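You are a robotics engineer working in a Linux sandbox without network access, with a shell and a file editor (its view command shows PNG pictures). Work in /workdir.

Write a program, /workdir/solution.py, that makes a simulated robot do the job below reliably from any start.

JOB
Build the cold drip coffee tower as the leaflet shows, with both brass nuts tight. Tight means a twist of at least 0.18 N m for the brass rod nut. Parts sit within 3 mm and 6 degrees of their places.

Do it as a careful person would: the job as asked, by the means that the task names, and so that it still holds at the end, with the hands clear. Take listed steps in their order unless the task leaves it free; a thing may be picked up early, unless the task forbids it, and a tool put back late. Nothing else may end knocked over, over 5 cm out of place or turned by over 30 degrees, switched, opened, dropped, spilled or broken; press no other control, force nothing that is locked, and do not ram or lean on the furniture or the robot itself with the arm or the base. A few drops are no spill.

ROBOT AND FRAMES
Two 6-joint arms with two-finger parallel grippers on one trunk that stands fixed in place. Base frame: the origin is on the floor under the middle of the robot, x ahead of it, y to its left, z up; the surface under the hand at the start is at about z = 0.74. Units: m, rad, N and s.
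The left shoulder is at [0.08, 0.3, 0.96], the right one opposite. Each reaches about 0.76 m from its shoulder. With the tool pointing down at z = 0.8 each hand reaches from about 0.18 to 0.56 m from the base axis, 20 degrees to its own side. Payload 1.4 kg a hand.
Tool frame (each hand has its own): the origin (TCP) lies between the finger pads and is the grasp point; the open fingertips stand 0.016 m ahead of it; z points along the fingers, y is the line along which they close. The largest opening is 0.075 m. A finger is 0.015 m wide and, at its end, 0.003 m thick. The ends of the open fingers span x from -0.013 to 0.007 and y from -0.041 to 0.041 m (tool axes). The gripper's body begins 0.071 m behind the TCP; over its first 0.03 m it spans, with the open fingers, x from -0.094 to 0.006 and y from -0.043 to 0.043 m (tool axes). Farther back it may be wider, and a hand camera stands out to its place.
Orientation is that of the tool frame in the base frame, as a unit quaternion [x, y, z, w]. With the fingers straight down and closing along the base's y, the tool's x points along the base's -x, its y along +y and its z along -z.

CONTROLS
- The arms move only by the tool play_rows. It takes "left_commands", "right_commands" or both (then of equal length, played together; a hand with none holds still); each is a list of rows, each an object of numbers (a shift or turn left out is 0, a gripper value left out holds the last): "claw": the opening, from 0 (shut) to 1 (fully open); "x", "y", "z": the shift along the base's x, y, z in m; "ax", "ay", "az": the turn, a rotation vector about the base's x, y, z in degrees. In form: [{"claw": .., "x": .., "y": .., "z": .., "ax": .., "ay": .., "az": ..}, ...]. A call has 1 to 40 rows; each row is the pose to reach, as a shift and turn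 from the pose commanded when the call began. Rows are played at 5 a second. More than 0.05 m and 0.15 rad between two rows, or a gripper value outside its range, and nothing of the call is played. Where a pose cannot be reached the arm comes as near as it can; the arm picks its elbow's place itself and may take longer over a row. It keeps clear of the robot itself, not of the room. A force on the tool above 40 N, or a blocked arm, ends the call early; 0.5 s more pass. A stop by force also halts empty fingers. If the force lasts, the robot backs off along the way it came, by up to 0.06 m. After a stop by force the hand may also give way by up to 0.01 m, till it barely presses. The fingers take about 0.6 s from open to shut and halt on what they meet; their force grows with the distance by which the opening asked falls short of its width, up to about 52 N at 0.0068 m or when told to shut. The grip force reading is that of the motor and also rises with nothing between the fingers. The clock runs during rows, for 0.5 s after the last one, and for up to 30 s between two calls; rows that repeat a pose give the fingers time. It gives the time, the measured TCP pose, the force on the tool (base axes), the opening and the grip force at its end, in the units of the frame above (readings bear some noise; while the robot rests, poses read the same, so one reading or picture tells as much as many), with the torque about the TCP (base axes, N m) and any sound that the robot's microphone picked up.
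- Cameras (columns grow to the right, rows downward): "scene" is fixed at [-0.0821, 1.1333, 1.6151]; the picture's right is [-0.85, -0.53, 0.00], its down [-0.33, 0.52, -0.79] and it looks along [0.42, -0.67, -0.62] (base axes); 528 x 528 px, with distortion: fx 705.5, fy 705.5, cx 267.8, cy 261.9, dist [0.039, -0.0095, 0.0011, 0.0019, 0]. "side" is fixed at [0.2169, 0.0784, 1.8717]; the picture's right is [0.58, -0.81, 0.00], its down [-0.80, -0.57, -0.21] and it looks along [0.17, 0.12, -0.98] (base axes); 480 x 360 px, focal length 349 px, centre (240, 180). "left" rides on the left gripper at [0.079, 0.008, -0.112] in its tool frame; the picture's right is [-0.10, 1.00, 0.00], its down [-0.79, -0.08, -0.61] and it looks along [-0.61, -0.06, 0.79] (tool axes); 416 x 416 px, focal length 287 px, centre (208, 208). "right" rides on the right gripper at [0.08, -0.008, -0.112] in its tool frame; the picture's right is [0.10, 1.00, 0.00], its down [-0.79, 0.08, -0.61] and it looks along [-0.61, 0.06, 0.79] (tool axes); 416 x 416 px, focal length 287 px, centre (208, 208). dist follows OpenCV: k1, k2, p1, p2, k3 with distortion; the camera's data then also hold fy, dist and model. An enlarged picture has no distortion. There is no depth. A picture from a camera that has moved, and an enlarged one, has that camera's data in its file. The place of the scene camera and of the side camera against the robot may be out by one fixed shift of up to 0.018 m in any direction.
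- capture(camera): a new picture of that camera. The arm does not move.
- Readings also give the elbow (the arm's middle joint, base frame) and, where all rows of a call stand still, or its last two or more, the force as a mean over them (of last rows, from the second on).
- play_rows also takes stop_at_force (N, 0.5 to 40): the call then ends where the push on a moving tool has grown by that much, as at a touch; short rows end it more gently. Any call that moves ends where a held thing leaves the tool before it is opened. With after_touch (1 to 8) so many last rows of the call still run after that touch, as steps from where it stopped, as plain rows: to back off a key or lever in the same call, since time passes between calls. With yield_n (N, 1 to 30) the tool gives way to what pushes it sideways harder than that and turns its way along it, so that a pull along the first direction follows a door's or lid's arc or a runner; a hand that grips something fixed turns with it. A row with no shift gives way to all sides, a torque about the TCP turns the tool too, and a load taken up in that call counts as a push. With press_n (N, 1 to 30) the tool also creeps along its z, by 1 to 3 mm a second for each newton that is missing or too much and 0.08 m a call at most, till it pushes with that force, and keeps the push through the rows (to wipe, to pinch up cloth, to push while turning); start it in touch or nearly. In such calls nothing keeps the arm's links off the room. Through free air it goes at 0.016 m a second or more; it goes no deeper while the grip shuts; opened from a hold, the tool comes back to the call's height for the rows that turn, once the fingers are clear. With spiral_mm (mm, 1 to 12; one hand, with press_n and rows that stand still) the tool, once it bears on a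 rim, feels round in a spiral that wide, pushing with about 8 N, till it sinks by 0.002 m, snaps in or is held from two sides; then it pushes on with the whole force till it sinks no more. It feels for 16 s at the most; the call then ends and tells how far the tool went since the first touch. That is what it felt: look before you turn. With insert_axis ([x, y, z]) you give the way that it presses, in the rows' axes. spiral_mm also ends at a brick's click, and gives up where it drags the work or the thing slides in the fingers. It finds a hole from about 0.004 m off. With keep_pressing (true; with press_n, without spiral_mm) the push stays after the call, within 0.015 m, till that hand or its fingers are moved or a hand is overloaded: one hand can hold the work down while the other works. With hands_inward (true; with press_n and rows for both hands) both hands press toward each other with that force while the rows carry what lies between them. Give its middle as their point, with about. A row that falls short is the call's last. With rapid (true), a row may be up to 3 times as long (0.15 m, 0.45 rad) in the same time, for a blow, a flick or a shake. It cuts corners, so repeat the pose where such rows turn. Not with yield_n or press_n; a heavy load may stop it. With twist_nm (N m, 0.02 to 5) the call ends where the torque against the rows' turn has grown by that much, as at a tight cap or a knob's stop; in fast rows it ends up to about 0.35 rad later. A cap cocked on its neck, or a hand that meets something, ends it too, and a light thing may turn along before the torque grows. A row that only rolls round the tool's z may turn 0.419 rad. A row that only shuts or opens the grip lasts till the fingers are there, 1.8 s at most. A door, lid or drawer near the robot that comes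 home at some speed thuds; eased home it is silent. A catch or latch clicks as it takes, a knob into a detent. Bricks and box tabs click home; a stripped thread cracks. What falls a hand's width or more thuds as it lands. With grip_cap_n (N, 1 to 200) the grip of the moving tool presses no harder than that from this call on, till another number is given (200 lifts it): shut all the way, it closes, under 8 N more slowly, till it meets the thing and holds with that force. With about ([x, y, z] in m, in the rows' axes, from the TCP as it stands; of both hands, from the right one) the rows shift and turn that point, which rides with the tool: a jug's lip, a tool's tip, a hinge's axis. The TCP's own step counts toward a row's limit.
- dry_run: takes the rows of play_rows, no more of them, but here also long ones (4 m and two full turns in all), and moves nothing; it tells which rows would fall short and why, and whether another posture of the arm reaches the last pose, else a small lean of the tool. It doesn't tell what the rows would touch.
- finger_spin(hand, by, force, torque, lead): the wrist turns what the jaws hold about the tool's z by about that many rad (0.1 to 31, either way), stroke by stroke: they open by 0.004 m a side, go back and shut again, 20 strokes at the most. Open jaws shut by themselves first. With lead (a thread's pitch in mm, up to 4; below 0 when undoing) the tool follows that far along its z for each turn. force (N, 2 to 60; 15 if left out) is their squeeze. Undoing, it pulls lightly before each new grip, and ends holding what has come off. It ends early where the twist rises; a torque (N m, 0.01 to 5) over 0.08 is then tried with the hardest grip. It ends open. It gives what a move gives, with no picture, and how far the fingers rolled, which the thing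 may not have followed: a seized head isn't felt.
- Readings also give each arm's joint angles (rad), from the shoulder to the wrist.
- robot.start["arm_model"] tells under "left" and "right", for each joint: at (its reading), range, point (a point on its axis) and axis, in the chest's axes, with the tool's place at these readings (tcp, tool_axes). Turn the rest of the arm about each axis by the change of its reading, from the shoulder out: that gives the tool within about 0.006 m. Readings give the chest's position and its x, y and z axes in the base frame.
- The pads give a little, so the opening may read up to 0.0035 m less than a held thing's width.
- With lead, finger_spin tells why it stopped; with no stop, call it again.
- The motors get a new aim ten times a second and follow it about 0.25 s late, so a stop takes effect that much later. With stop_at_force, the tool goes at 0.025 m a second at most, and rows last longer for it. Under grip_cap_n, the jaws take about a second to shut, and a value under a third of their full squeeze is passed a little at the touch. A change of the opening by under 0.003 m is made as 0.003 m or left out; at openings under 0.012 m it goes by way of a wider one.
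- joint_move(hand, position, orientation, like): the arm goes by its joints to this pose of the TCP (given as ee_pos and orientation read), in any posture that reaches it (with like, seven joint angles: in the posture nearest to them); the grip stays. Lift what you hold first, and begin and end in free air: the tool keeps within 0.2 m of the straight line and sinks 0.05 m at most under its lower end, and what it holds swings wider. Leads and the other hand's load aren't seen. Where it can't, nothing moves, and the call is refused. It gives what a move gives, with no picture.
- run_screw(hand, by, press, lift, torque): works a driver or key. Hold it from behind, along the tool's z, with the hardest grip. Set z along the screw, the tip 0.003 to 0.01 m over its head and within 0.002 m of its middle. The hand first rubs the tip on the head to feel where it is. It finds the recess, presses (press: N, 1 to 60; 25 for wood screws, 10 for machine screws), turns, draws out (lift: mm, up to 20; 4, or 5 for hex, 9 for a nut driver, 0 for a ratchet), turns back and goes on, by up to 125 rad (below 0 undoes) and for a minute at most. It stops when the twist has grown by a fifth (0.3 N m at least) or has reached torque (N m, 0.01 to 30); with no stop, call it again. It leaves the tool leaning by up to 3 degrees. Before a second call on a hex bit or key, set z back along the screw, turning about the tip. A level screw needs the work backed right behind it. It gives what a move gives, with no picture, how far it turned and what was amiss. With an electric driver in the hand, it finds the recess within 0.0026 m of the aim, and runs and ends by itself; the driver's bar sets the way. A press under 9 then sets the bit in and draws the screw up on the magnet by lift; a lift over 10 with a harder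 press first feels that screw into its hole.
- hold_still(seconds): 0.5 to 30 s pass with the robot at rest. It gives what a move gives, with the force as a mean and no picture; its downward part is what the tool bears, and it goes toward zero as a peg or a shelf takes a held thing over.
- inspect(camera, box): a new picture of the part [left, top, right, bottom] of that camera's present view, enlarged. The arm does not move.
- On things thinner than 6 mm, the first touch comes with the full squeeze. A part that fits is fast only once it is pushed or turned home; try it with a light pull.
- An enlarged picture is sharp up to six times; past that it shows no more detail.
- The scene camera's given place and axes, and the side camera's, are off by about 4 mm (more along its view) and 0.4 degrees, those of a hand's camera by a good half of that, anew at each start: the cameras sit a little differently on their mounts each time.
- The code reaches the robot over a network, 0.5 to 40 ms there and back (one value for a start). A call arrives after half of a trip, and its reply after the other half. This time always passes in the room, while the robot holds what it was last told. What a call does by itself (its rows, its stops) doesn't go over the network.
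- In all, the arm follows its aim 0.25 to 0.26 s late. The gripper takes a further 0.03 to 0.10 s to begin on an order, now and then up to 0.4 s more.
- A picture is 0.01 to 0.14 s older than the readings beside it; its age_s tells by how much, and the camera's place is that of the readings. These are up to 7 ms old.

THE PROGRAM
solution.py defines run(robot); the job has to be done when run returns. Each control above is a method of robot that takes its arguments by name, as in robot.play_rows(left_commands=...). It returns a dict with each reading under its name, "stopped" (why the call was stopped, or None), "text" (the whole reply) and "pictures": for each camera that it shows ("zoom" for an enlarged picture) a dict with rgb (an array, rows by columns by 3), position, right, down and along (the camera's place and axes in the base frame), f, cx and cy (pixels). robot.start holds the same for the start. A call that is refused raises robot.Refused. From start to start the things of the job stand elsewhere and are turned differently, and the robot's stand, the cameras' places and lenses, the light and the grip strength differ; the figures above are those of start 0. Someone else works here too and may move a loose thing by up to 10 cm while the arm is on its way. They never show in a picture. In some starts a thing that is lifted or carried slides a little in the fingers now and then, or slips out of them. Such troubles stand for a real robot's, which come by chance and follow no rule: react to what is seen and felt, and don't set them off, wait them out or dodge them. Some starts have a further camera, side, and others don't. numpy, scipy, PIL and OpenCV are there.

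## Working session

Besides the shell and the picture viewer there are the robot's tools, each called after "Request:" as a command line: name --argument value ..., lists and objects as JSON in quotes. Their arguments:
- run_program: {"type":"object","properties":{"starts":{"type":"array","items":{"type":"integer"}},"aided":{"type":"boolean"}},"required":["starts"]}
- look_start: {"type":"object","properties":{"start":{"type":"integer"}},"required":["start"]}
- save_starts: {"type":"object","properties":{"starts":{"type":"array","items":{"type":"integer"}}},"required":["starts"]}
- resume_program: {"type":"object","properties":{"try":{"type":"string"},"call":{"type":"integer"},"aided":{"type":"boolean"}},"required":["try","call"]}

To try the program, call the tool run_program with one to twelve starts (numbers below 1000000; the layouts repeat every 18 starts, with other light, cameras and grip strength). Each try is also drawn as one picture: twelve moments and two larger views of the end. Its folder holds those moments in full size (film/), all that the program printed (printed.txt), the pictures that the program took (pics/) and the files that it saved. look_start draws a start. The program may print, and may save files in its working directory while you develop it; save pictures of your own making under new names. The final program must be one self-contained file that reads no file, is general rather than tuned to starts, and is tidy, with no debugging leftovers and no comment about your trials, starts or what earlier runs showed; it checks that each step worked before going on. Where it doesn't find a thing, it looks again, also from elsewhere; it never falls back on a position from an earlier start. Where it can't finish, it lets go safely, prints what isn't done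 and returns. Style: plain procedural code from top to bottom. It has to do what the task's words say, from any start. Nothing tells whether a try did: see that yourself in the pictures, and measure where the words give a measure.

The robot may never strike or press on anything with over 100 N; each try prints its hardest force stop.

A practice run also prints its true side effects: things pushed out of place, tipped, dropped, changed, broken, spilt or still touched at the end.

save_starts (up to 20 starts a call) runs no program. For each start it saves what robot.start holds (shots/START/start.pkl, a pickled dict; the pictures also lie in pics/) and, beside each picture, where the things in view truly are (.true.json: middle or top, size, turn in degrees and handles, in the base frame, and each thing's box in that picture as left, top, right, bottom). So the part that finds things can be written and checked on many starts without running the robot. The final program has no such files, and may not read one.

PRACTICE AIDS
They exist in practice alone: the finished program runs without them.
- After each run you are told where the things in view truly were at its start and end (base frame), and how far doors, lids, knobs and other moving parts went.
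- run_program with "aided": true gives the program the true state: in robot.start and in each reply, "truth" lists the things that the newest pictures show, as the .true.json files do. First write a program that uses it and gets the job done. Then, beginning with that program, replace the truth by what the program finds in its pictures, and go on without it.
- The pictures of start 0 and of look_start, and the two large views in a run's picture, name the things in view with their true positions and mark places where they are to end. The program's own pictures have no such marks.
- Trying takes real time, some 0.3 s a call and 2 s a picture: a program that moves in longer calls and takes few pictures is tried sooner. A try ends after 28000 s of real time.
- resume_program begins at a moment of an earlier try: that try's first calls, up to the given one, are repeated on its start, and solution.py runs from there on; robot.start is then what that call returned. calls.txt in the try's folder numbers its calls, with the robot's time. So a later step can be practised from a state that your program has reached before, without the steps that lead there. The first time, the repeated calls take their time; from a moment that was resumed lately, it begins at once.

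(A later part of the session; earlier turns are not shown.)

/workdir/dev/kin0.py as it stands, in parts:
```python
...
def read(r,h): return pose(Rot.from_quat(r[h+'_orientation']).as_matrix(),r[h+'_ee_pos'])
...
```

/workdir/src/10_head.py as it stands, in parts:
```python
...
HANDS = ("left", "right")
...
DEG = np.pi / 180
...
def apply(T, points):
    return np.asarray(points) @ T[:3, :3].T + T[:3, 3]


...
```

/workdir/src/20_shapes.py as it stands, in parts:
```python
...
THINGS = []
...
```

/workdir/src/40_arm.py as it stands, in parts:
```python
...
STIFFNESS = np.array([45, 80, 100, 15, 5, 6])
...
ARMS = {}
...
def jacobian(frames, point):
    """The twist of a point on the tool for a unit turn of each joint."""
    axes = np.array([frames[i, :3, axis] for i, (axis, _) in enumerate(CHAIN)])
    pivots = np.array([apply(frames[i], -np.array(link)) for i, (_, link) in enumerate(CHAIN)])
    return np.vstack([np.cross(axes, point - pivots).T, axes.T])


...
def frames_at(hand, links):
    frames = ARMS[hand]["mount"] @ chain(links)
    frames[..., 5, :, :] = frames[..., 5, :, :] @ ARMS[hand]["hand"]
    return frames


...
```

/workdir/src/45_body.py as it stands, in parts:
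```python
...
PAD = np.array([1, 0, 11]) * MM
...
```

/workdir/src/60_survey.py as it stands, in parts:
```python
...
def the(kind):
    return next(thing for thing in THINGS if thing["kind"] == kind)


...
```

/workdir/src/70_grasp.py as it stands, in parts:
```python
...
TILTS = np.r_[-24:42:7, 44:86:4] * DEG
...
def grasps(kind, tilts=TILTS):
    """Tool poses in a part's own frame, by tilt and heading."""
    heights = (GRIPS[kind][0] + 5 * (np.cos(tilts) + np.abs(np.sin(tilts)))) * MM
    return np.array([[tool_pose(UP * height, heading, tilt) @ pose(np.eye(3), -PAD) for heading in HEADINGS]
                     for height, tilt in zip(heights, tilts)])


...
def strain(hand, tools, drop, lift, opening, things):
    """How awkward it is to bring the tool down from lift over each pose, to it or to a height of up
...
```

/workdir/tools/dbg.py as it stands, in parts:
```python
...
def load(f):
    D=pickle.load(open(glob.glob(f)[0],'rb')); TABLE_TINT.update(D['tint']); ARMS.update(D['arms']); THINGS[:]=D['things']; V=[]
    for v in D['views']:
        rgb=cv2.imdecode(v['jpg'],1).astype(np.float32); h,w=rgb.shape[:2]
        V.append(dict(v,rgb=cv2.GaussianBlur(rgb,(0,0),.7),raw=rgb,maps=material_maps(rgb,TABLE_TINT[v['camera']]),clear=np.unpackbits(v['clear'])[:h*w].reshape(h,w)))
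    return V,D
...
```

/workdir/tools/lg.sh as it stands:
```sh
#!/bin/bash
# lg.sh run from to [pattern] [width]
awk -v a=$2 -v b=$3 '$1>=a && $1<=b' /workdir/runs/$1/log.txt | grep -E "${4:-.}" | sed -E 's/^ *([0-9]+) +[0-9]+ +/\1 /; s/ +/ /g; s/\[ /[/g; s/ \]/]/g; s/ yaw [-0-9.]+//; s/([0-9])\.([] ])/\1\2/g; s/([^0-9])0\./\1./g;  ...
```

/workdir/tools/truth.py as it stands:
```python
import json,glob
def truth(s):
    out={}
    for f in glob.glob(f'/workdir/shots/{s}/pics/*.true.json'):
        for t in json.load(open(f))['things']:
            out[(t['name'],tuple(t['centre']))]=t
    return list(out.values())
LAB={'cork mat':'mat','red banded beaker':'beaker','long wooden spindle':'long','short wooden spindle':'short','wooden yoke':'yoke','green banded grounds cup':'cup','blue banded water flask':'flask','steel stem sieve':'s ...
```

```bash
cd /workdir && cat tools/dbg.py | head -40; cat > /tmp/w.py <<'E'
exec(open('/workdir/tools/dbg.py').read())
import sys,pickle
np.set_printoptions(precision=2,suppress=True,linewidth=200)
def show(run,a,b):
    S=pickle.load(open('/workdir/runs/%s/state11.pkl'%run,'rb')); ARMS.update(S[0])
    for m in pickle.load(open('/workdir/runs/%s/moves.pkl'%run,'rb')):
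        if a<=m['call']<=b and not m['free']:
            h=m['hand']; F=frames_at(h,m['q1']); c=apply(F[5],PAD); J=jacobian(F,c)
            w=np.linalg.solve(J.T,STIFFNESS*(m['path'][-1]-m['q1'])); d=J@(m['q1']-m['path'][-1])
            print(m['call'],'miss',((m['q1']-m['path'][-1])*1e3).round().astype(int),'F',w[:3].round(1),'T',w[3:],'disp',(d[:3]*1e3).round(1),(d[3:]/DEG).round(1),'read',m['wrench'][:3],m['wrench'][5])
for r,a,b in (('024_start36',975,1000),('024_start41',995,1028),('024_start42',1008,1021)):
    print(r); show(r,a,b)
E
python3 /tmp/w.py
```

```text
import sys,glob,pickle,time,json
sys.path.insert(0,'/workdir/tools')
for _f in sorted(glob.glob('/workdir/src/*.py')): exec(compile(open(_f).read(),_f,'exec'))
from truth import LAB
np.set_printoptions(precision=2,suppress=True,linewidth=220)
def draw(view,things,k=2,crop=None):
    I=cv2.resize(np.clip(view['rgb'],0,255).astype(np.uint8),None,fx=k,fy=k,interpolation=cv2.INTER_CUBIC)
    for t in things:
        e=outline(view,t,things)
        for p in project(view,e[0]):
            if abs(p).max()<5000: cv2.circle(I,tuple((((p+.5)*k-.5)*16).round().astype(int)),10,(255,0,255),-1,cv2.LINE_AA,4)
    c=cv2.resize(view['clear'],None,fx=k,fy=k,interpolation=0); I[cv2.morphologyEx(c,cv2.MORPH_GRADIENT,np.ones((2,2)))>0]=(255,255,0)
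    return I
COL=np.array([(140,60,0),(255,170,80),(255,255,0),(0,0,255),(255,0,0),(0,255,0),(160,160,160),(0,0,0),(0,255,255)],np.float32)
def labels(view):
    S=np.stack([view['maps'][m]*w for m,w in zip(range(9),[.95,.9,1,1,.93,1,.9,0,.6])]); return (COL[S.argmax(0)]*S.max(0)[...,None]).astype(np.uint8)
def save(ims,cols,f='/tmp/m.png',size=None):
    if size: ims=[cv2.resize(i,(size,size*i.shape[0]//i.shape[1]),interpolation=cv2.INTER_AREA) for i in ims]
    h=max(i.shape[0] for i in ims); w=max(i.shape[1] for i in ims)
    M=np.zeros((h*((len(ims)+cols-1)//cols),w*cols,3),np.uint8)
    for k,i in enumerate(ims): M[k//cols*h:k//cols*h+i.shape[0],k%cols*w:k%cols*w+i.shape[1]]=i
    cv2.imwrite(f,M[:,:,::-1])
def from_truth(T): return [dict(kind=LAB[t['name']],T=upright(*t['centre'][:2],TABLE,t['yaw']*DEG)) for t in T]
def plot(series,w=300,h=240,title='',line=False):
    I=np.full((h,w,3),255,np.uint8); X=np.concatenate([np.asarray(s[0],float) for s in series]);Y=np.concatenate([np.asarray(s[1],float) for s in series])
    x0,x1,y0,y1=X.min(),X.max()+1e-9,Y.min(),Y.max()+1e-9
    f=lambda x,y:(int(8+(x-x0)/(x1-x0)*(w-16)),int(h-8-(y-y0)/(y1-y0)*(h-30)))
    cv2.line(I,f(x0,0),f(x1,0),(200,200,200));cv2.line(I,f(0,y0),f(0,y1),(200,200,200)); cv2.rectangle(I,(0,0),(w-1,h-1),(0,0,0))
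    for s,c in zip(series,[(255,0,0),(0,150,0),(0,0,255),(0,0,0),(200,0,200),(0,170,170)]*9):
        P=[f(x,y) for x,y in zip(*s)]
        for p in P: cv2.circle(I,p,2,c,-1)
        if line: cv2.polylines(I,[np.array(P,np.int32)],False,c)
    cv2.putText(I,'%s x%.3g..%.3g y%.3g..%.3g'%(title,x0,x1,y0,y1),(3,12),0,.38,(0,0,0)); return I
def load(f):
    D=pickle.load(open(glob.glob(f)[0],'rb')); TABLE_TINT.update(D['tint']); ARMS.update(D['arms']); THINGS[:]=D['things']; V=[]
    for v in D['views']:
        rgb=cv2.imdecode(v['jpg'],1).astype(np.float32); h,w=rgb.shape[:2]
        V.append(dict(v,rgb=cv2.GaussianBlur(rgb,(0,0),.7),raw=rgb,maps=material_maps(rgb,TABLE_TINT[v['camera']]),clear=np.unpackbits(v['clear'])[:h*w].reshape(h,w)))
    return V,D
def crop(view,things,p,r,size=400,dots=True):
024_start36
977 miss [ 7  0 -3  1  2 -1] F [-2.   0.5 -1.2] T [-0.14 -0.57 -0.08] disp [1.7 2.1 0.9] [-0.2 -0.1  0.4] read [4.6, -2.6, 1.7] 0.07
978 miss [ 5  1 -5  3 -2  2] F [-3.2  1.3 -2.1] T [-0.39 -0.95 -0.08] disp [1.6 2.  1.2] [ 0.1 -0.1  0.2] read [2.1, -2.6, 1.4] 0.05
979 miss [ 4 -2  0 -2 -4 -3] F [ 0.2 -0.5  0. ] T [ 0.12  0.1  -0.01] disp [1.5 1.8 0.8] [ 0.  -0.2  0.5] read [3.7, -2.7, 1.4] 0.05
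980 miss [ 4 -1 -2 -1  0  0] F [-0.8 -0.1 -0.5] T [-0.01 -0.19  0.03] disp [1.5 1.4 0.9] [-0.1 -0.2  0.2] read [0.4, -0.4, 2.4] 0.04
981 miss [ 4  0 -3  2  0  3] F [-2.3  0.4 -1.4] T [-0.23 -0.63  0.13] disp [1.3 1.6 0.8] [ 0.  -0.1  0.1] read [0.9, -1.4, 1.1] 0.01
982 miss [  4  -6   8 -11  -3  -6] F [ 7.5 -2.9  4. ] T [ 1.05  2.1  -0.54] disp [1.4 1.7 0.3] [-0.1 -0.4  0.6] read [-4.1, 0.3, -0.4] 0.13
983 miss [ 4 -4  4 -6 -2  4] F [ 4.2 -1.8  2.1] T [ 0.6   1.16 -0.3 ] disp [1.7 1.6 0.6] [-0.1 -0.4  0. ] read [-3.7, 0.1, -0.7] 0.05
989 miss [ 4 -4  2  0  2  0] F [ 2.1 -1.8  0.8] T [0.4  0.57 0.13] disp [0.1 1.4 0.9] [-0.1 -0.   0.2] read [4.3, -2.9, 2.2] 0.03
990 miss [ 3 -3  3  1  0 -2] F [ 2.4 -1.8  1. ] T [0.43 0.66 0.08] disp [-0.1  1.6  0.5] [-0.1  0.   0.3] read [3.8, -1.8, 1.3] 0.02
991 miss [ 5 -5  6 -2  1 -1] F [ 4.4 -3.   2.2] T [0.77 1.27 0.05] disp [0.3 2.4 0.6] [-0.1 -0.1  0.4] read [1.0, -1.6, 1.3] 0.05
992 miss [  7   5 -12  14   3   0] F [-8.4  2.9 -5. ] T [-1.09 -2.48  0.21] disp [0.6 2.6 0.8] [0.1 0.4 0.3] read [2.7, -1.2, 3.6] 0.09
993 miss [  4  -4   5  -3  -8 -15] F [ 4.3 -1.9  2.1] T [ 0.6   1.18 -0.28] disp [0.4 2.4 0.4] [ 0.1 -0.   1.2] read [-2.0, 0.2, -0.8] 0.19
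994 miss [  5  -1   0  -3  -9 -31] F [ 0.6 -0.2  0.2] T [ 0.11  0.18 -0.24] disp [1.1 2.5 0.6] [0.1 0.3 2. ] read [-3.8, 0.6, 0.7] 0.43
999 miss [ 11  -1   1  -2  -2 -43] F [ 0.6 -1.1  0.5] T [ 0.3   0.18 -0.18] disp [3.1 2.8 0.2] [-1.  -0.4  2.9] read [6.8, -4.2, 2.7] 0.47
024_start41
995 miss [ 0  2  3 -5  6  3] F [ 0.9 -0.5  1.4] T [0.17 0.28 0.03] disp [-0.2 -1.  -1.6] [-0.2  0.2 -0.2] read [3.6, -1.3, -0.7] 0.09
996 miss [ 2  3  2 -3  6 -1] F [ 0.1 -0.3  1. ] T [ 0.11  0.05 -0.  ] disp [ 0.  -0.3 -1.6] [-0.2  0.3  0.1] read [2.0, -1.9, 0.0] 0.1
997 miss [  5   2   3   8   4 -12] F [ 0.5 -0.6  0.6] T [ 0.11  0.01 -0.07] disp [-2.4  1.7 -1.5] [0.  0.8 0.9] read [1.8, -2.0, 0.3] 0.25
998 miss [  3   3   4  16   0 -26] F [ 0.8 -0.3  0.5] T [ 0.01 -0.02 -0.14] disp [-4.9  2.3 -1.8] [0.4 1.3 1.7] read [0.6, -1.3, -1.4] 0.28
999 miss [  2   2   3  22  -5 -40] F [ 0.4  0.2 -0.2] T [-0.16 -0.2  -0.21] disp [-6.4  3.  -1.4] [0.7 1.6 2.4] read [1.1, -2.5, -0.2] 0.39
1005 miss [  6   2  -4   7 -14 -15] F [-3.1  1.  -2. ] T [-0.36 -0.86 -0.13] disp [1.6 4.1 0.3] [ 0.7 -0.1  1.3] read [2.2, -0.3, -1.1] 0.24
1006 miss [  7  -2  -3 -31 -25  12] F [-1.1 -0.7  0.5] T [0.16 0.24 0.1 ] disp [10.8  3.4  1.8] [ 0.6 -2.4  0. ] read [0.8, 0.2, -0.6] -0.03
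1012 miss [  4   2  -2   1 -21 -24] F [-1.5  0.6 -0.6] T [-0.24 -0.36 -0.17] disp [ 2.7  3.7 -0.5] [ 0.9 -0.5  1.7] read [4.0, -1.5, 0.7] 0.23
1013 miss [  5  -1  -1 -28 -38   0] F [ 0.1 -0.8  1.2] T [0.14 0.53 0.03] disp [10.3  4.9  1. ] [ 1.3 -2.5  0.7] read [-0.9, 0.1, 0.7] -0.02
1021 miss [  0   1   1  16  -4 -36] F [-0.2  0.8 -0.7] T [-0.25 -0.29 -0.24] disp [-3.1  1.  -0.6] [0.3 0.7 2.1] read [2.5, -0.9, -0.3] 0.24
1022 miss [  2   1   0  13   1 -24] F [-0.4  0.3 -0.7] T [-0.14 -0.3  -0.16] disp [-2.6  1.1 -0.4] [0.1 0.7 1.5] read [4.0, -2.1, 0.7] 0.15
1027 miss [  5   0  -5  18  -4 -45] F [-2.5  1.5 -2.9] T [-0.46 -0.9  -0.31] disp [-1.4  1.5  1.4] [0.  0.4 2.8] read [1.1, -0.3, 2.5] 0.39
024_start42
1012 miss [  1  -4   1  -3  -9 -17] F [1.5 1.1 0.4] T [-0.32  0.41 -0.01] disp [-0.1  1.6  2.1] [ 0.4 -0.5  1.1] read [2.9, 1.3, 0.0] 0.11
1013 miss [ -1  -1  -4   1 -20 -44] F [-2.5 -0.7 -1.6] T [ 0.39 -0.64 -0.38] disp [0.5 1.6 2. ] [ 0.  -0.7  2.7] read [4.0, 1.5, 2.3] 0.59
1020 miss [  0   1  -4  10 -16 -52] F [-3.4 -1.  -2.1] T [ 0.65 -0.92 -0.59] disp [-0.7  0.7  0.5] [-0.2 -0.7  2.9] read [5.1, 0.7, 1.1] 0.59
```

```bash
cd /workdir && python3 - <<'E'
import glob,pickle
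for r,a,b in (('36',930,1100),('41',930,1075)):
  for f in sorted(glob.glob('runs/024_start%s/v*.pkl'%r)):
    n=int(f.split('/v')[1][:4])
    if a<=n<=b: print(n,[(t['name'].split()[-1][:4],*t['centre'][:2],t['tilt'],t['yaw']) for t in pickle.load(open(f,'rb'))['truth'] if t['name'].split()[-1] in('beaker','mat')])
E
tools/lg.sh 024_start36 995 1045 . 150; sed -n 76,135p src/20_shapes.py
```

```text
940 [('mat', 0.454, 0.16, 0, -116.0), ('beak', 0.453, 0.159, 0, 57.0)]
975 [('mat', 0.454, 0.16, 0, -116.0), ('beak', 0.453, 0.159, 0, 57.0)]
1004 [('mat', 0.454, 0.16, 0, -116.0), ('beak', 0.453, 0.159, 0, 57.0)]
1008 [('mat', 0.454, 0.16, 0, -116.0), ('beak', 0.453, 0.159, 0, 57.0)]
1023 [('mat', 0.454, 0.16, 0, -116.0), ('beak', 0.453, 0.159, 0, 57.0)]
1029 [('mat', 0.454, 0.16, 0, -116.0), ('beak', 0.453, 0.159, 0, 57.0)]
1043 [('mat', 0.453, 0.159, 0, -116.0), ('beak', 0.452, 0.156, 0, 57.0)]
1049 [('mat', 0.453, 0.159, 0, -116.0), ('beak', 0.452, 0.156, 0, 57.0)]
1063 [('mat', 0.453, 0.159, 0, -116.0), ('beak', 0.452, 0.156, 0, 57.0)]
1073 [('mat', 0.453, 0.159, 0, -116.0), ('beak', 0.452, 0.156, 0, 57.0)]
1089 [('mat', 0.453, 0.159, 0, -116.0), ('beak', 0.452, 0.156, 0, 57.0)]
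1094 [('mat', 0.453, 0.159, 0, -116.0), ('beak', 0.452, 0.156, 0, 57.0)]
937 [('mat', 0.405, 0.209, 0, -116.0), ('beak', 0.403, 0.21, 0, 132.0)]
976 [('mat', 0.405, 0.209, 0, -116.0), ('beak', 0.403, 0.21, 0, 132.0)]
1018 [('mat', 0.402, 0.21, 0, -119.0), ('beak', 0.4, 0.21, 0, 128.0)]
1032 [('mat', 0.4, 0.211, 0, -121.0), ('beak', 0.397, 0.211, 0, 127.0)]
1037 [('mat', 0.4, 0.211, 0, -121.0), ('beak', 0.397, 0.211, 0, 127.0)]
1051 [('mat', 0.4, 0.211, 0, -121.0), ('beak', 0.397, 0.211, 0, 127.0)]
1058 [('mat', 0.4, 0.211, 0, -121.0), ('beak', 0.397, 0.211, 0, 127.0)]
1062 [('mat', 0.4, 0.211, 0, -121.0), ('beak', 0.397, 0.211, 0, 127.0)]
1073 [('mat', 0.4, 0.211, 0, -121.0), ('beak', 0.397, 0.211, 0, 127.0)]
996 opening (.046,) .0461 .1
998 opening (0, 200) .0246 51.3
999 stroke 18 .31 [37] .47 .0243
1001 opening (.046,) .0461 .1
1004 refit nut 2 [-69.4 -.6 189.9] lean [-1.6 1.2] moved [.7 .4 -.1 1.6 -1.2 -0] le .95/.8 [0 -.8 -1.2] sc 1.00/.5 [-0 -0 -.3]
1004 TRUTH brass rod nut [.455, .09, .938] [.93, .946] 0 -59.0
1004 seated T
1004 tighten T
1004 ==== STEP 13 ('flask', 'yoke', 0, 174, 190, 190) real 3187
1004 plan flask [413.6 596.8 740] ('left', 'tilt 25', T) 2.7s
1008 refit flask 2 [431.1 32.2 0] lean [0 0] moved [-.2 -0 0 0 0 0] le .84/1.0 [1.8 .4 -1.4] sc .81/.9 [.1 -0 -.1] si .11/.2 [-.1 0 -0]
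1010 refit flask 1 [429.9 33.9 0] lean [0 0] moved [-1.7 -1.2 0 0 0 0] le .84/1.0 [-0 -.1 -1.4]
1012 poise T 2 [.4 .8 0 .2 -.6 -.2] h 6.7 el 1.71
1014 dip T 2 -2.3 dq [-2 20 1 2 -3 0] lag [-5 19 2 5 9 3]
1015 opening (0, 25) .0554 24.6
1016 pick T
1019 bring_observer F
1023 refit flask 2 [.7 2.7 204] lean [-.5 -.9] moved [.8 -.2 .2 .2 -.3 0] le .97/.7 [.6 -.5 -.6] ri .66/.4 [-.7 .4 -1.1] sc .94/.4 [.3 -.1 -.5] si .86
1025 poise T 2 [0 .5 0 -.2 -0 .2] h 7.5 el 1.43
1029 refit flask 2 [.1 -1.2 197.9] lean [.6 1.1] moved [-.1 -.2 .4 -.1 -.1 -0] le .98/.7 [.6 -.9 -.3] ri .63/.4 [-1 .3 -1.3] sc .95/.4 [.3 -.1 -.5] si
1031 dip T 2 -3.0 dq [-2 45 0 0 -2 0] lag [5 13 3 3 9 -6]
1036 dip F 5 1.9 dq [1 10 1 -2 -1 0] lag [3 43 2 5 10 -6]
1036 lower T 7 [-.9 1.2 1.9 .5 1.8 .2] F [-6.3, 2.0, 1.8]
1038 opening (.066,) .0666 .1
1039 put T
1043 refit flask 2 [.1 -.6 175.2] lean [0 -0] moved [-.1 -.1 1.2 -0 0 0] le .88/1.0 [.5 0 -.1] ri .91/1.0 [-1.3 -.1 -1.1] sc .87/1.0 [.4 -.2 -.5] si .
1043 TRUTH blue banded water flask [.454, .159, .957] [.914, 1.0] 0 -157.0
1043 seated T
1043 ==== STEP 14 ('valve', 'flask', 0, 178, 193, 260) real 3263
1043 plan valve [588.5 200.1 740] ('left', 'tilt 44', T) 1.1s
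                  (4.6, h)], WOOD)


def vessel(radius, height, band, colour, neck):
    return shape(radius, height, tube(radius, radius + 0.3, band, band + 4.4, colour),
                 tube(radius - 2, radius, 15, height, GLASS), tube(0, neck, 0, 15, GLASS))


def fingertip(side):
    corners = [(-24.7, 37.5, -9.6), (-15.7, 37.5, 2.9), (-3.2, 37.5, 15.7), (5.8, 37.5, 15.7), (5.8, 39.8, 15.7),
               (6.3, 43.8, -9.6)]
    return sheet(np.array(corners) * [1, side, 1], 0.7, DARK)


def shape(radius, height, *pieces):
    edges = np.vstack([p[0] for p in pieces])
    return {"radius": radius * MM, "height": height * MM, "pieces": [p[0][:, :3] * MM for p in pieces],
            "points": edges[:, :3] * MM, "face_a": edges[:, 3:6], "face_b": edges[:, 6:9],
            "material": np.concatenate([np.full(len(p[0]), p[2]) for p in pieces]),
            "solids": np.vstack([p[1] for p in pieces]) * MM,
            "solid_material": np.concatenate([np.full(len(p[1]), p[2]) for p in pieces])}


SHAPES = {
    "leaflet": shape(290, 260,
                     sheet([(0, -212, 2), (0, 212, 2), (150, 212, 260), (150, -212, 260), (0, -212, 2)], 8, GREY,
                           [[0, -208, 6, 1, 208, 256, 0, 0, 1000], [20, -205, 0, 175, 205, 6, 0, 0, 1000]]),
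                     sheet([(10, 212, 2), (190, 212, 2), (190, -212, 2), (10, -212, 2)], 16, GREY)),
    "base": shape(107, 200, block((-95, -50, 1.5), (95, 50, 19), STONE),
                  lathe([(32.1 + 2.5 * np.cos(a), 22 + 2 * np.sin(a)) for a in (np.arange(8) + 0.5) * np.pi / 4], BRASS),
                  tube(0, 3.9, 20, 200, STEEL, 0, 70), tube(0, 3.9, 20, 200, STEEL, 0, -70)),
    "mat": shape(29, 9, tube(0, 29, 0, 9, CORK, 1.5)),
    "beaker": vessel(28, 65, 49.5, RED, 28),
    "long": shape(13, 88, spindle(88)),
    "short": shape(13, 62, spindle(62)),
    "yoke": shape(85, 10, tube(21, 34, 0, 10, WOOD, 0.8),
                  tube(4.7, 15, 0, 10, WOOD, 0.8, 70), tube(4.7, 15, 0, 10, WOOD, 0.8, -70),
                  block((27, -15, 0), (70, 15, 9.7), WOOD, (0,), (70, 4.7)),
                  block((-70, -15, 0), (-27, 15, 9.7), WOOD, (0,), (-70, 4.7))),
    "cup": vessel(27, 56, 41, GREEN, 20),
    "sieve": shape(16, 43, tube(0, 16, 0, 3, GREY), tube(0, 2, 3, 29, STEEL), tube(0, 6, 29, 43, STEEL, 2.5)),
    "spreader": shape(28, 14, tube(0, 28, 5, 14, GREY), tube(0, 23, 0, 5, GREY)),
    "nut": shape(13, 16, lathe([(0, 0), (9, 0), (9, 4), (12.5, 4), (12.5, 13), (10.5, 16), (0, 16)], BRASS)),
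    "flask": vessel(28, 86, 69.4, BLUE, 20),
    "valve": shape(16, 104, tube(0, 16, 0, 11, BLUE), tube(0, 3, 11, 82, STEEL), tube(0, 6, 82, 104, BLUE, 2.5)),
    "lid": shape(29, 15, tube(8.7, 29, 5.5, 15, WOOD, 1.8), tube(8.7, 24, 0, 5.5, WOOD)),
    "trunk": shape(460, 700, block((-90, -440, 70), (155, 440, 155), DARK), tube(0, 35, 155, 700, DARK, 0, -50)),
    "fingertips": shape(50, 16, fingertip(1), fingertip(-1)),
}
# On the table, the spreader's wall mirrors its green, and what lies under the rim is lost in the shade.
SHADED_SPREADER = shape(28, 14, tube(0, 28, 5, 14, WHITE), tube(0, 23, 0, 5, GREY))
# How far a part may lean after a fall, in degrees.
TOPPLED = {"beaker": (90, 180), "cup": (90, 180), "flask": (90, 180), "nut": (90,), "long": (90,), "short": (90,),
           "sieve": (105,), "valve": (96,)}
TRUNK = {"kind": "trunk", "T": upright(0, 0)}
THINGS = []


def resting(kind, x, y, yaw, lean):
    """The pose of a thing that rests on the table, with its middle over x, y."""
```

```bash
cd /workdir && cat > tools/jolts.py <<'E'
import glob,pickle,sys,numpy as np
for r in sys.argv[1:]:
    last=None;out=[]
    for f in sorted(glob.glob('/workdir/runs/%s/v*.pkl'%r.replace('_','_start'))):
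        T={t['name'].split()[-1]:t for t in pickle.load(open(f,'rb'))['truth']}
        if 'mat' in T and 'beaker' in T and T['beaker']['centre'][2]==.801:
            m=np.array(T['mat']['centre'][:2])*1e3; d=np.array(T['beaker']['centre'][:2])*1e3-m
            c=np.array(T['sieve']['centre'][:2])*1e3-m if 'sieve' in T and T['sieve']['centre'][2]==.867 else 0*m
            k=np.r_[m,d,c].round().astype(int)
            if last is None or abs(k-last).max()>=2: out.append('%s m%d,%d b%d,%d s%d,%d'%(f.split('/v')[-1][:-4],*k)); last=k
    print(r,'; '.join(out),'END',k[2:])
E
python3 tools/jolts.py 024_36 024_37 024_38 024_39 024_40 024_41 024_42 024_51 022_8 022_9 022_3 022_5 022_13 020_17 2>&1 | cut -c1-400
```

```text
024_36 0164_beaker m455,160 b1,-1 s0,0; 0623_nut m455,160 b0,-1 s-2,0; 1043_flask m453,159 b-1,-3 s0,0 END [-1 -3  0  0]
024_37 0169_beaker m505,-140 b1,0 s0,0; 0452_sieve m505,-140 b0,0 s-2,-2; 0793_nut m505,-140 b-1,0 s-4,-1; 0889_nut m503,-139 b0,0 s-3,-2 END [ 0  1 -3 -1]
024_38 0207_beaker m505,111 b0,-2 s0,0; 0446_sieve m505,111 b0,-2 s-3,0; 0864_nut m507,111 b0,-1 s-3,0; 0900_nut m507,111 b0,-1 s-1,0 END [ 0 -2 -1 -1]
024_39 0336_beaker m504,110 b1,-1 s0,0; 0789_nut m504,111 b0,-3 s0,-3; 0976_nut m506,112 b0,-3 s0,-2; 1125_nut m504,111 b1,-3 s0,-1; 1236_nut m502,111 b0,-2 s0,-1 END [ 0 -2  0 -1]
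024_40 0156_beaker m455,60 b1,1 s0,0; 0608_nut m437,85 b1,2 s-1,1 END [ 1  2 -1  1]
024_41 0154_beaker m406,210 b-1,0 s0,0; 0385_sieve m406,210 b-1,0 s-4,0; 0823_nut m405,210 b-1,0 s0,1; 1018_nut m402,210 b-2,0 s-4,0; 1032_nut m400,211 b-3,0 s-4,1 END [-3  0 -4  1]
024_42 0157_beaker m454,60 b1,0 s0,0; 1025_nut m455,61 b0,-1 s2,-1 END [ 0 -1  2 -1]
024_51 0208_beaker m605,11 b-2,-2 s0,0; 0575_sieve m605,10 b-1,-2 s-2,0 END [-1 -1 -2  0]
022_8 0276_beaker m455,60 b-1,0 s0,0; 0553_sieve m455,60 b-1,0 s-3,-1; 0995_nut m455,61 b-3,-1 s-2,0; 1161_nut m453,60 b-2,0 s-1,0 END [-2  0 -1  0]
022_9 0171_beaker m456,-40 b-1,0 s0,0; 0434_sieve m456,-40 b-1,0 s-3,-2; 0921_nut m455,-40 b-1,0 s-1,0 END [0 0 0 0]
022_3 0155_beaker m506,110 b-1,0 s0,0; 0378_sieve m506,110 b-1,0 s-3,-1; 0692_nut m505,110 b-1,0 s-1,-1; 0781_nut m507,111 b-1,0 s-2,-1; 1068_nut m505,110 b-1,0 s-1,-1 END [-1  0 -1 -1]
022_5  END [-1  0 -1 -1]
022_13 0154_beaker m504,10 b1,0 s0,0; 0470_spreader m504,10 b1,0 s-1,-2; 1077_nut m502,10 b0,0 s-2,-1 END [ 0  0 -2 -1]
020_17 0145_beaker m455,-140 b0,-1 s0,0; 0362_sieve m455,-140 b0,-1 s-2,-1; 0394_sieve m455,-140 b0,-1 s0,0; 0421_sieve m455,-140 b0,-1 s-2,-1 END [-1 -1 -3 -1]
```

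```bash
cd /workdir && cat src/65_watch.py src/70_grasp.py
```

```text
# ---------------------------------------------------------------- keeping track of the parts

def can_see(camera, thing):
    lens = lens_now(camera)
    view = hide_arms(dict(lens, camera=camera, clear=np.ones(lens["size"][::-1], np.uint8)))
    points = outline(view, thing, surroundings())[0]
    return len(points) > 0 and sample(view["clear"], project(view, points)[None]).sum() > 15


def watch(robot, thing, centre, radius):
    """Views of a ball round centre, from every camera that has some of the thing in sight."""
    return [take_view(robot, camera, centre, radius) for camera in (*HANDS, *FIXED_CAMERAS) if can_see(camera, thing)]


def tower():
    return [thing for thing in THINGS if "seat" in thing]


def loosen_tower(shift):
    """Lets the base slide on the table by about so many mm, with what sits on it."""
    base, loose = the("base")["T"], []
    for thing in tower():
        thing["T"] = base @ thing["seat"]
        basis = np.eye(6)[:, [0, 1, 5]]
        basis[:3, 2] = np.cross(UP, thing["T"][:3, 3] - base[:3, 3])
        slack = np.array([0.5, 0.5, 0]) * (thing["kind"] != "base")
        shared = "tower", np.zeros(3), basis * [MM, MM, 0.6 * DEG] * shift
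        loose.append(loosen(thing, slack, slack * is_vessel(thing), shared))
    return loose


def refit(views, thing, freedom, slide=0.2):
    """Fits a thing anew, and the tower, which may have slid by some mm, while the other things
    steady the views. Tells from how many sides the thing is then plainly seen: 0, 1 or 2."""
    loose = [loosen(view, *((1.5, 0.2) if view["camera"] in HANDS else (0.3, 0))) for view in views]
    fit(views, landmarks(), loose + loosen_tower(slide) + [freedom], (6, 4, 2.5, 1.5, 1.5), surroundings())
    sights = []
    for view in views:
        share, visible = support([view], thing, surroundings())
        if share > least_support(thing) + 0.05 and visible * min(1, pixels_per_mm(view, thing)) > 0.13:
            sights.append(unit(middle_of(thing) - view["T"][:3, 3]))
    if any(np.linalg.norm(np.cross(a, b)) > 0.4 for a in sights for b in sights):
        return 2
    return int(support(views, thing, surroundings())[0] > least_support(thing))


def in_the_air(thing, shift=3):
    return loosen(thing, shift, (shift, shift, shift * shows_yaw(thing)))


def best_fit(views, thing, starts, freedom, others):
    """Fits a thing from each of some poses, and leaves it where the views bear it out best."""
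    ends = []
    for start in starts:
        thing["T"] = start
        fit(views, [thing], [freedom(thing, 8)], (8, 5, 3, 2), others)
        ends.append((support(views, thing, others, 2)[0], thing["T"]))
    thing["T"] = max(ends, key=lambda end: end[0])[1]


def tower_in_place(views, least):
    shares, visible = np.transpose([support(views, thing, surroundings()) for thing in tower()
                                    if thing["kind"] in ("base", "long", "short", "yoke")])
    return (shares - least) @ visible > -0.03


def find_tower(robot):
    """Follows the tower to where it has slid."""
    base = the("base")
    before = base["T"]
    views = watch(robot, base, middle_of(base), 0.22)
    starts = candidates(views, "base", before[:3, 3], 0.1, [])
    starts += [before @ upright(0, 0, 0, yaw * DEG) for yaw in (0, -6, 6)]
    best_fit(views, base, starts, on_table, without(surroundings(), *tower()))
    base["T"] = upright(*base["T"][:3, 3], yaw_of(before) + wrap(yaw_of(base["T"]) - yaw_of(before), np.pi))
    fit(views, tower(), loosen_tower(3), (6, 4, 2), surroundings())


def examine(robot, part, centre, slide):
    """Measures the pose of a part that is off the table against the things round centre, also if it lies
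    well off where it was thought to be. Returns the views, and from how many sides it was seen."""
    views, expected = watch(robot, part, centre, 0.11), part["T"]
    sides = refit(views, part, in_the_air(part), slide)
    if not tower_in_place(views, 0.65):
        part["T"] = expected
        find_tower(robot)
        views = [dict(view, T=lens_now(view["camera"])["T"]) for view in views]
        sides = refit(views, part, in_the_air(part), 1.5)
        if not tower_in_place(views, 0.5):
            return views, 0
    if sides < 2 or support(views, part, surroundings())[0] < least_support(part) + 0.15:
        twists = np.vstack([np.eye(6), -np.eye(6)]) * np.repeat([9 * MM, 14 * DEG], 3)
        pivot = upright(0, 0, SHAPES[part["kind"]]["height"] * 0.75)
        starts = [part["T"]] + [twisted(expected @ pivot, twist) @ inverse(pivot) for twist in twists]
        trial = dict(part)
        best_fit(views, trial, starts, in_the_air, without(surroundings(), part))
        shares = [support(views, thing, without(surroundings(), part))[0] for thing in (part, trial)]
        if shares[1] > max(shares[0] + 0.12, least_support(part) + 0.1):
            part["T"] = trial["T"]
            sides = refit(views, part, in_the_air(part))
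    return views, sides


def arm_error(views, hand, point):
    """By how much the hand truly stands off its reckoned place, near a point."""
    for view in views:
        if view["camera"] == hand:
            return apply(view["T"] @ inverse(lens_now(hand)["T"]), point) - point
    return np.zeros(3)


def find_again(views, part, reach, leans=(0,)):
    """Seeks a part on the table round its last place."""
    THINGS[:] = without(THINGS, part)
    found = hunt(views, part["kind"], np.r_[part["T"][:2, 3], TABLE], reach, leans)
    part.update(found or {})
    THINGS.append(part)
    return found is not None


def notice_moves(views, centre):
    """Follows loose parts near centre that someone has moved. Tells whether there were any."""
    moved = False
    for part in [t for t in loose_parts() if np.linalg.norm(t["T"][:3, 3] - centre) < 0.25]:
        before, (share, visible) = part["T"], support(views, part, surroundings(), 3)
        if visible > 0.5 and share < least_support(part) and find_again(views, part, 0.12) \
                and np.linalg.norm(twist_between(before, part["T"]) * [1, 1, 0, 0, 0, 0.06]) > 0.015:
            moved = True
        else:
            part["T"] = before
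    return moved


def search_for(robot, part):
    """Looks for a lost part, upright or toppled, with all cameras, and then from other places."""
    centre, leans = np.r_[part["T"][:2, 3], TABLE], (0, *TOPPLED.get(part["kind"], ()))
    hands = sorted(HANDS, key=lambda h: -SIDE[h] * centre[1])
    park(robot, hands[1], centre[None])
    look_at(robot, hands[0], centre, bearing(hands[0], centre), 0.9)
    views = [take_view(robot, camera, centre, 0.2) for camera in (hands[0], *FIXED_CAMERAS)]
    if find_again(views, part, 0.15, leans):
        return True
    for hand in HANDS:
        park(robot, hand)
    views = [take_mosaic(robot, camera) for camera in FIXED_CAMERAS]
    for hand in hands:
        if find_again(views, part, 2 * TABLE_REACH, leans):
            return True
        targets = [centre, centre] + [np.array([x, y * SIDE[hand], TABLE]) for x in (0.35, 0.65) for y in (0.15, 0.5)]
        for target, aside in zip(targets, (-0.9, 0.9, 0, 0, 0, 0)):
            if look_at(robot, hand, target, bearing(hand, target) + aside, 1.0):
                views.append(take_view(robot, hand))
        park(robot, hand)
    return find_again(views, part, 2 * TABLE_REACH, leans)


def check_way_up(robot, part):
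    """Tells from close, low views whether a squat part that has fallen lies upside down, and notes its pose."""
    centre, views = middle_of(part), []
    hand = "left" if centre[1] > 0 else "right"
    for aside in (-0.6, 0.6):
        if look_at(robot, hand, centre, bearing(hand, centre) + aside, 0.4):
            views.append(take_view(robot, hand, centre, 0.06))
    poses = [resting(part["kind"], *centre[:2], 0, lean) for lean in (0, np.pi)]
    shares = np.zeros(2)
    for view in views:
        for i, T in enumerate(poses):
            trial = dict(part, T=T)
            fit([view], [trial], [on_table(trial, 8)], (6, 4, 2.5, 1.5), without(THINGS, part))
            shares[i] += support([view], trial, without(THINGS, part), 0.7)[0]
    part["T"] = poses[shares.argmax()]


def recover(robot, part):
    """Finds a part anew if it is lost. Tells whether its pose is then known."""
    if part.pop("lost", False) and not search_for(robot, part):
        return False
    if part.pop("fallen", False) and part["kind"] in ("nut", "lid", "spreader") and not shows_yaw(part):
        check_way_up(robot, part)
    if part["T"][2, 3] < TABLE + 0.012 and lean_of(part["T"]) < 0.3:
        part["T"] = upright(*middle_of(part)[:2], TABLE, yaw_of(part["T"]))
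    return True


# ---------------------------------------------------------------- choosing grasps

# For each kind: how high over its foot the fingertips end and how wide it is there (mm), and the squeeze (N).
GRIPS = {"mat": (3.5, 58, 20), "beaker": (35, 56, 25), "long": (76, 26, 48), "short": (50, 26, 48),
         "yoke": (2, 68, 48), "cup": (30, 54, 25), "sieve": (32, 12, 25), "spreader": (5, 56, 25),
         "nut": (3, 26, 25), "flask": (50, 56, 25), "valve": (88, 12, 48), "lid": (5.5, 58, 25)}
TILTS = np.r_[-24:42:7, 44:86:4] * DEG
HEADINGS = np.arange(0, 360, 6) * DEG


def grasps(kind, tilts=TILTS):
    """Tool poses in a part's own frame, by tilt and heading."""
    heights = (GRIPS[kind][0] + 5 * (np.cos(tilts) + np.abs(np.sin(tilts)))) * MM
    return np.array([[tool_pose(UP * height, heading, tilt) @ pose(np.eye(3), -PAD) for heading in HEADINGS]
                     for height, tilt in zip(heights, tilts)])


def wide_opening(kind):
    return min(FULL_OPENING, (GRIPS[kind][1] + 20) * MM)


def narrow_opening(kind):
    return min(FULL_OPENING, (GRIPS[kind][1] + 10) * MM)


def strain(hand, tools, drop, lift, opening, things):
    """How awkward it is to bring the tool down from lift over each pose, to it or to a height of up
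    to drop over it; infinite where it can't be done. Returns the costs for some such heights, and these."""
    ends = drop * np.array([1, 0.7, 0.45, 0.2, 0] if drop else [0])
    room, free, elbow, costs = np.inf, 0.04, np.inf, []
    for z in np.r_[np.linspace(lift, drop + 0.012, 3), ends]:
        links = solve_joints(hand, shifted(tools, UP * z))
        room, elbow = np.minimum(room, joint_room(hand, links)), np.minimum(elbow, links[..., 2])
        free = np.where(room > 0.03, free, 0.0)
        free[free > MM] = np.minimum(free[free > MM], clearance(hand, links[free > MM], opening, things))
        cost = 0.1 / room.clip(0.03) + 4 * MM / free.clip(MM)
        cost += 11 * (0.95 - elbow).clip(0) ** 2 + 25 * (STEADY_ELBOW - elbow).clip(0)
        costs.append(np.where(free > MM, cost + links[..., 4:] ** 2 @ [1, 0.15] + 4 * np.sqrt(z) + 80 * z, np.inf))
    return np.array(costs[3:]), ends


def strain_at(hand, part, T, drop, lift, opening):
    things = without(THINGS, part) + [dict(part, T=T)]
    costs = strain(hand, T @ grasps(part["kind"]), drop, lift, opening, things)[0]
    return costs.min(0) + 0.5 * (TILTS[:, None] - 0.3) ** 2


def taking_strain(hand, part, T):
    """The strain of each grasp on a part that stands at T; grasps like those that failed cost more."""
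    kind = part["kind"]
    alike = [np.linalg.norm((T @ grasps(kind) - tool) * [1, 1, 1, 10], axis=(2, 3)) < 0.6 for tool in part.get("failed", [])]
    return strain_at(hand, part, T, 0, hover_height(kind), wide_opening(kind)) + 2 * sum(alike)


def over_stroke(costs, angle):
    """For each heading, the worst cost along a clockwise turn by this angle."""
    return np.max([np.roll(costs, k, -1) for k in range(round(angle / HEADINGS[1]) + 1)], 0)


def best_grasp(kind, taking, leaving):
    """The cost and index of the best grasp for both ends of a move. Only the yoke's heading carries over."""
    if kind == "yoke":
        total = taking + np.minimum(leaving, np.roll(leaving, len(HEADINGS) // 2, 1))
    else:
        total = taking + leaving.min(1, keepdims=True)
    return total.min(), np.unravel_index(total.argmin(), total.shape)


def hover_height(kind):
    return max(0.04, SHAPES[kind]["height"] - GRIPS[kind][0] * MM + 0.02)


def free_spots(part, hands):
    """Poses on the table, in front of the base and beside it, where the part would stand well clear of all else;
    those that are handiest for the hands come first."""
    base, form = the("base")["T"][:3, 3], SHAPES[part["kind"]]
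    spots = np.array([upright(base[0] + x, base[1] + y, TABLE, RANDOM.uniform(0, 2 * np.pi))
                      for x in np.arange(form["radius"] - 0.215, 0.13, 0.035) for y in np.arange(-0.45, 0.46, 0.035)
                      if x < -0.1 or abs(y) > 0.2])
    spots = spots[room_around(apply_each(spots, form["points"][::7]), 0.0, without(surroundings(), part)) > 0.03]
    reaches = np.array([np.linalg.norm((spots - ARMS[hand]["mount"])[:, :2, 3], axis=1) for hand in hands])
    return spots[np.argsort(np.abs(reaches - 0.42).max(0) + RANDOM.uniform(0, 0.1, len(spots)))]


def plan_move(part, place):
    """The hand and grasp with which to take a part, and where to bring it: to its place if one grasp
    serves both ends, else to a spot on the table where it can be taken anew. None if there is no way."""
    kind = part["kind"]
    taking = {hand: taking_strain(hand, part, part["T"]) for hand in HANDS}
    leaving = {hand: over_stroke(strain_at(hand, part, pose_of(place), place["drop"], place["over"] + 0.02,
                                           narrow_opening(kind)), place["turn"]) for hand in HANDS}
    takers, leavers = ([hand for hand in HANDS if np.isfinite(costs[hand].min())] for costs in (taking, leaving))
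    if not (takers and leavers):
        return None
    cost, index, hand = min(best_grasp(kind, taking[hand], leaving[hand]) + (hand,) for hand in HANDS)
    plans = [(cost, hand, grasps(kind)[index], place)]
    if cost > 2.5 + sum(min(costs[hand].min() for hand in HANDS) for costs in (taking, leaving)):
        for T in free_spots(part, [min(HANDS, key=lambda h: costs[h].min()) for costs in (taking, leaving)])[:20]:
            between = {hand: taking_strain(hand, part, T) for hand in {*takers, *leavers}}
            cost, index, hand = min(best_grasp(kind, taking[hand], between[hand]) + (hand,) for hand in takers)
            cost += min(best_grasp(kind, between[h], leaving[h])[0] for h in leavers)
            if np.isfinite(cost):
                plans.append((cost + 1.5, hand, grasps(kind)[index], table_place(T)))
            if len(plans) == 5:
                break
    cost, *plan = min(plans, key=lambda plan: plan[0])
    return plan if np.isfinite(cost) else None


def slope_cost(tools):
    """Fingers that close on a sloping line would catch under a round part."""
    return 40 * tools[..., 2, 1] ** 2


def plan_righting(part):
    """The hand and grasp with which to take a toppled part, and a place on the table where it is let go:
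    upright if that can be done, else on its side, or tipped so far that it sinks onto its foot. None if there is no way."""
    kind = part["kind"]
    lift, opening, tools = hover_height(kind), wide_opening(kind), grasps(kind, np.arange(-148, 149, 4) * DEG)
    takes = part["T"] @ tools
    takes[..., 2, 3] += (TABLE + 9 * MM - apply_each(takes, PAD[None])[..., 0, 2]).clip(0)
    taking = {hand: strain(hand, takes, 0, lift, opening, THINGS)[0][0] + slope_cost(takes) for hand in HANDS}
    for lean, drop in ((0, 4.5 * MM), (TOPPLED[kind][0], 4.5 * MM) if kind in TOPPLED else (65, 0.03)):
        plans = [(np.inf,)]
        for hand in [hand for hand in HANDS if np.isfinite(taking[hand].min())]:
            rows = np.isfinite(taking[hand].min(1))
            for spot in free_spots(part, [hand])[:6]:
                poses = np.array([resting(kind, *spot[:2, 3], yaw, lean * DEG) @ upright(0, 0, 0, spin)
                                  for yaw in HEADINGS for spin in (0, np.pi)])
                leaving = strain(hand, poses @ tools[rows, :1], drop, lift + drop, opening, without(THINGS, part))[0].min(0)
                # With its foot away from the robot, a lying part is easiest to stand up.
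                leaving += 2 * poses[:, :3, 2] @ turn(UP * bearing(hand, spot[:3, 3]))[:, 0] * (kind in TOPPLED)
                cost, index = best_grasp(kind, taking[hand][rows], leaving)
                plans.append((cost, hand, inverse(part["T"]) @ takes[rows][index],
                              table_place(poses[leaving[index[0]].argmin()], drop)))
        cost, *plan = min(plans, key=lambda plan: plan[0])
        if np.isfinite(cost):
            return plan
    return None


def table_place(T, drop=4.5 * MM):
    return {"T": T, "gate": 0.0, "over": drop + 0.01, "drop": drop, "turn": 0.0, "leeway": 6 * MM}


def pose_of(place):
    """A place on the tower goes with the part that it lies on."""
    return place["on"]["T"] @ inverse(place["on"]["seat"]) @ place["seat"] if "seat" in place else place["T"]
```

```bash
cd /workdir && sed -n 1,75p src/45_body.py; cat > /tmp/p.py <<'E'
exec(open('/workdir/tools/dbg.py').read())
for run in ('36','37','38','40','41'):
    S=pickle.load(open('/workdir/runs/024_start%s/state16.pkl'%run,'rb')); ARMS.update(S[0]); THINGS[:]=S[1]
    for kind in ('beaker','cup','flask'):
        p=the(kind); out=[]
        for hand in HANDS:
            for lift in (0.0,0.006):
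                c=strain(hand,p['T']@grasps(kind),0,lift,0.07,THINGS)[0][0]
                i=np.unravel_index(c.argmin(),c.shape); out.append('%s %.1f t%d n%d'%(hand[0],c.min(),TILTS[i[0]]/DEG,np.isfinite(c).sum()))
        print(run,kind,out)
E
python3 /tmp/p.py
```

```text
# ---------------------------------------------------------------- the room that an arm takes up

FULL_OPENING = 0.075
# A finger's cross-sections in mm: z, x from, x to, thickness.
FINGER = np.array([(-72, -95, 8, 24), (-60, -95, 8, 24), (-50, -58, 7, 24), (-10, -25, 6, 6.5), (3, -16, 6, 4.5),
                   (16, -3, 6, 2.4)])


def balls(a, b, radius):
    count = int(np.linalg.norm(np.subtract(b, a)) / max(1.3 * radius, 5)) + 2
    return np.c_[np.linspace(a, b, count), np.full(count, radius)] * MM


def finger_balls(side, levels):
    rows = []
    for z in levels:
        low, high, radius = (np.interp(z, FINGER[:, 0], column) for column in FINGER.T[1:] * [[1], [1], [0.5]])
        rows.append(balls((low + radius, side * radius, z), (high - radius, side * radius, z), radius))
    return np.vstack(rows)


# Convex pieces: the frame that carries each, the side to which it opens, and its balls.
BODY = [(1, 0, balls((0, 0, -190), (0, 0, 0), 42)),
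        (2, 0, balls((60, 0, -245), (0, 0, -215), 50)),
        (2, 0, balls((0, 0, -215), (0, 0, 0), 40)),
        (3, 0, np.vstack([balls((0, 0, -74), (-50, 0, -20), 42), balls((0, 0, 0), (-55, 0, 0), 40)])),
        (5, 0, balls((-44, 0, -170), (-44, 0, -115), 34)),
        (5, 0, balls((-20, 0, -126), (80, 0, -123), 10)),
        (5, 0, balls((85, -8, -122), (85, 8, -122), 16)),
        (5, 0, np.vstack([balls((-73, y, -78), (-16, y, -78), 22) for y in (-23, 0, 23)]
                         + [balls((x, -39, -64), (x, 39, -64), 8) for x in (-87, -1)]))]
BODY += [(5, side, finger_balls(side, levels))
         for levels in ((-60, -50, -38, -28, -20, -14, -10), (-10, -5, 0, 4, 8, 12, 14.7)) for side in (1, -1)]
BODY_RADII = np.concatenate([piece[:, 3] for _, _, piece in BODY])
PAD = np.array([1, 0, 11]) * MM
# The farther a piece of the hand lies from the pads, the less sure its place is.
BODY_MARGINS = np.concatenate([(frame == 5) * 7 * MM * ramp(np.linalg.norm(piece[:, :3] - PAD, axis=1), 0.02, 0.09)
                               for frame, _, piece in BODY])


def body_at(hand, links, opening):
    """The centres of the balls, piece by piece."""
    frames = frames_at(hand, links)
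    return [apply_each(frames[..., frame, :, :], piece[:, :3] + [0, side * opening / 2, 0])
            for frame, side, piece in BODY]


def room_around(centres, radii, things):
    """For each set of balls, its least distance from the things, up to 4 cm."""
    least = np.full(centres.shape[:-2], 0.04)
    flat = centres.reshape(-1, 3)
    flat = flat[flat[:, 2] < TABLE + 0.4]
    for thing in things:
        if (np.abs(flat[:, :2] - thing["T"][:2, 3]).max(1) < SHAPES[thing["kind"]]["radius"] + 0.09).any():
            least = np.minimum(least, gap(thing, centres, radii).min(-1))
    return least


def clearance(hand, links, opening, things):
    """For each posture, how near the arm comes to the things, the trunk or the table.
    Fingertips are meant to go near the table, so their height counts tenfold."""
    centres = np.concatenate(body_at(hand, links, opening), -2)
    height = (centres[..., 2] - BODY_RADII - TABLE) * np.where(BODY_RADII < 6 * MM, 10, 1)
    return np.min([height.min(-1), room_around(centres, BODY_RADII + BODY_MARGINS, things),
                   room_around(centres, BODY_RADII + 3.5 * BODY_MARGINS, [TRUNK])], 0)


def arms_apart(hand, links, other_links):
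    large = BODY_RADII > 11.5 * MM
    own, other = (np.concatenate(body_at(h, q, 0.075), -2)[..., large, :]
                  for h, q in ((hand, links), (OTHER[hand], other_links)))
    squares = (own ** 2).sum(-1)[..., None] + (other ** 2).sum(-1) - 2 * own @ other.T
    return (np.sqrt(np.abs(squares)) - BODY_RADII[large] - BODY_RADII[large, None]).min((-1, -2))


36 beaker ['l inf t-24 n0', 'l inf t-24 n0', 'r inf t-24 n0', 'r inf t-24 n0']
36 cup ['l inf t-24 n0', 'l inf t-24 n0', 'r 2.8 t84 n1', 'r 2.8 t84 n1']
36 flask ['l 0.9 t68 n431', 'l 0.9 t68 n431', 'r 0.7 t80 n179', 'r 0.7 t80 n179']
37 beaker ['l inf t-24 n0', 'l inf t-24 n0', 'r inf t-24 n0', 'r inf t-24 n0']
37 cup ['l 3.1 t84 n1', 'l 3.1 t84 n1', 'r 2.5 t84 n1', 'r 2.5 t84 n1']
37 flask ['l 0.7 t80 n162', 'l 0.7 t80 n162', 'r 0.8 t68 n347', 'r 0.8 t68 n347']
38 beaker ['l inf t-24 n0', 'l inf t-24 n0', 'r inf t-24 n0', 'r inf t-24 n0']
38 cup ['l 3.0 t84 n1', 'l 3.0 t84 n1', 'r 3.3 t84 n1', 'r 3.3 t84 n1']
38 flask ['l 0.8 t68 n350', 'l 0.8 t68 n350', 'r 0.7 t80 n188', 'r 0.7 t80 n188']
40 beaker ['l inf t-24 n0', 'l inf t-24 n0', 'r inf t-24 n0', 'r inf t-24 n0']
40 cup ['l 3.1 t84 n1', 'l 3.1 t84 n1', 'r 2.8 t84 n1', 'r 2.8 t84 n1']
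40 flask ['l 0.8 t68 n393', 'l 0.8 t68 n393', 'r 0.7 t80 n268', 'r 0.7 t80 n268']
41 beaker ['l inf t-24 n0', 'l inf t-24 n0', 'r inf t-24 n0', 'r inf t-24 n0']
41 cup ['l inf t-24 n0', 'l inf t-24 n0', 'r 4.0 t84 n1', 'r 4.0 t84 n1']
41 flask ['l 1.0 t59 n566', 'l 1.0 t59 n566', 'r 0.7 t80 n163', 'r 0.7 t80 n163']
```

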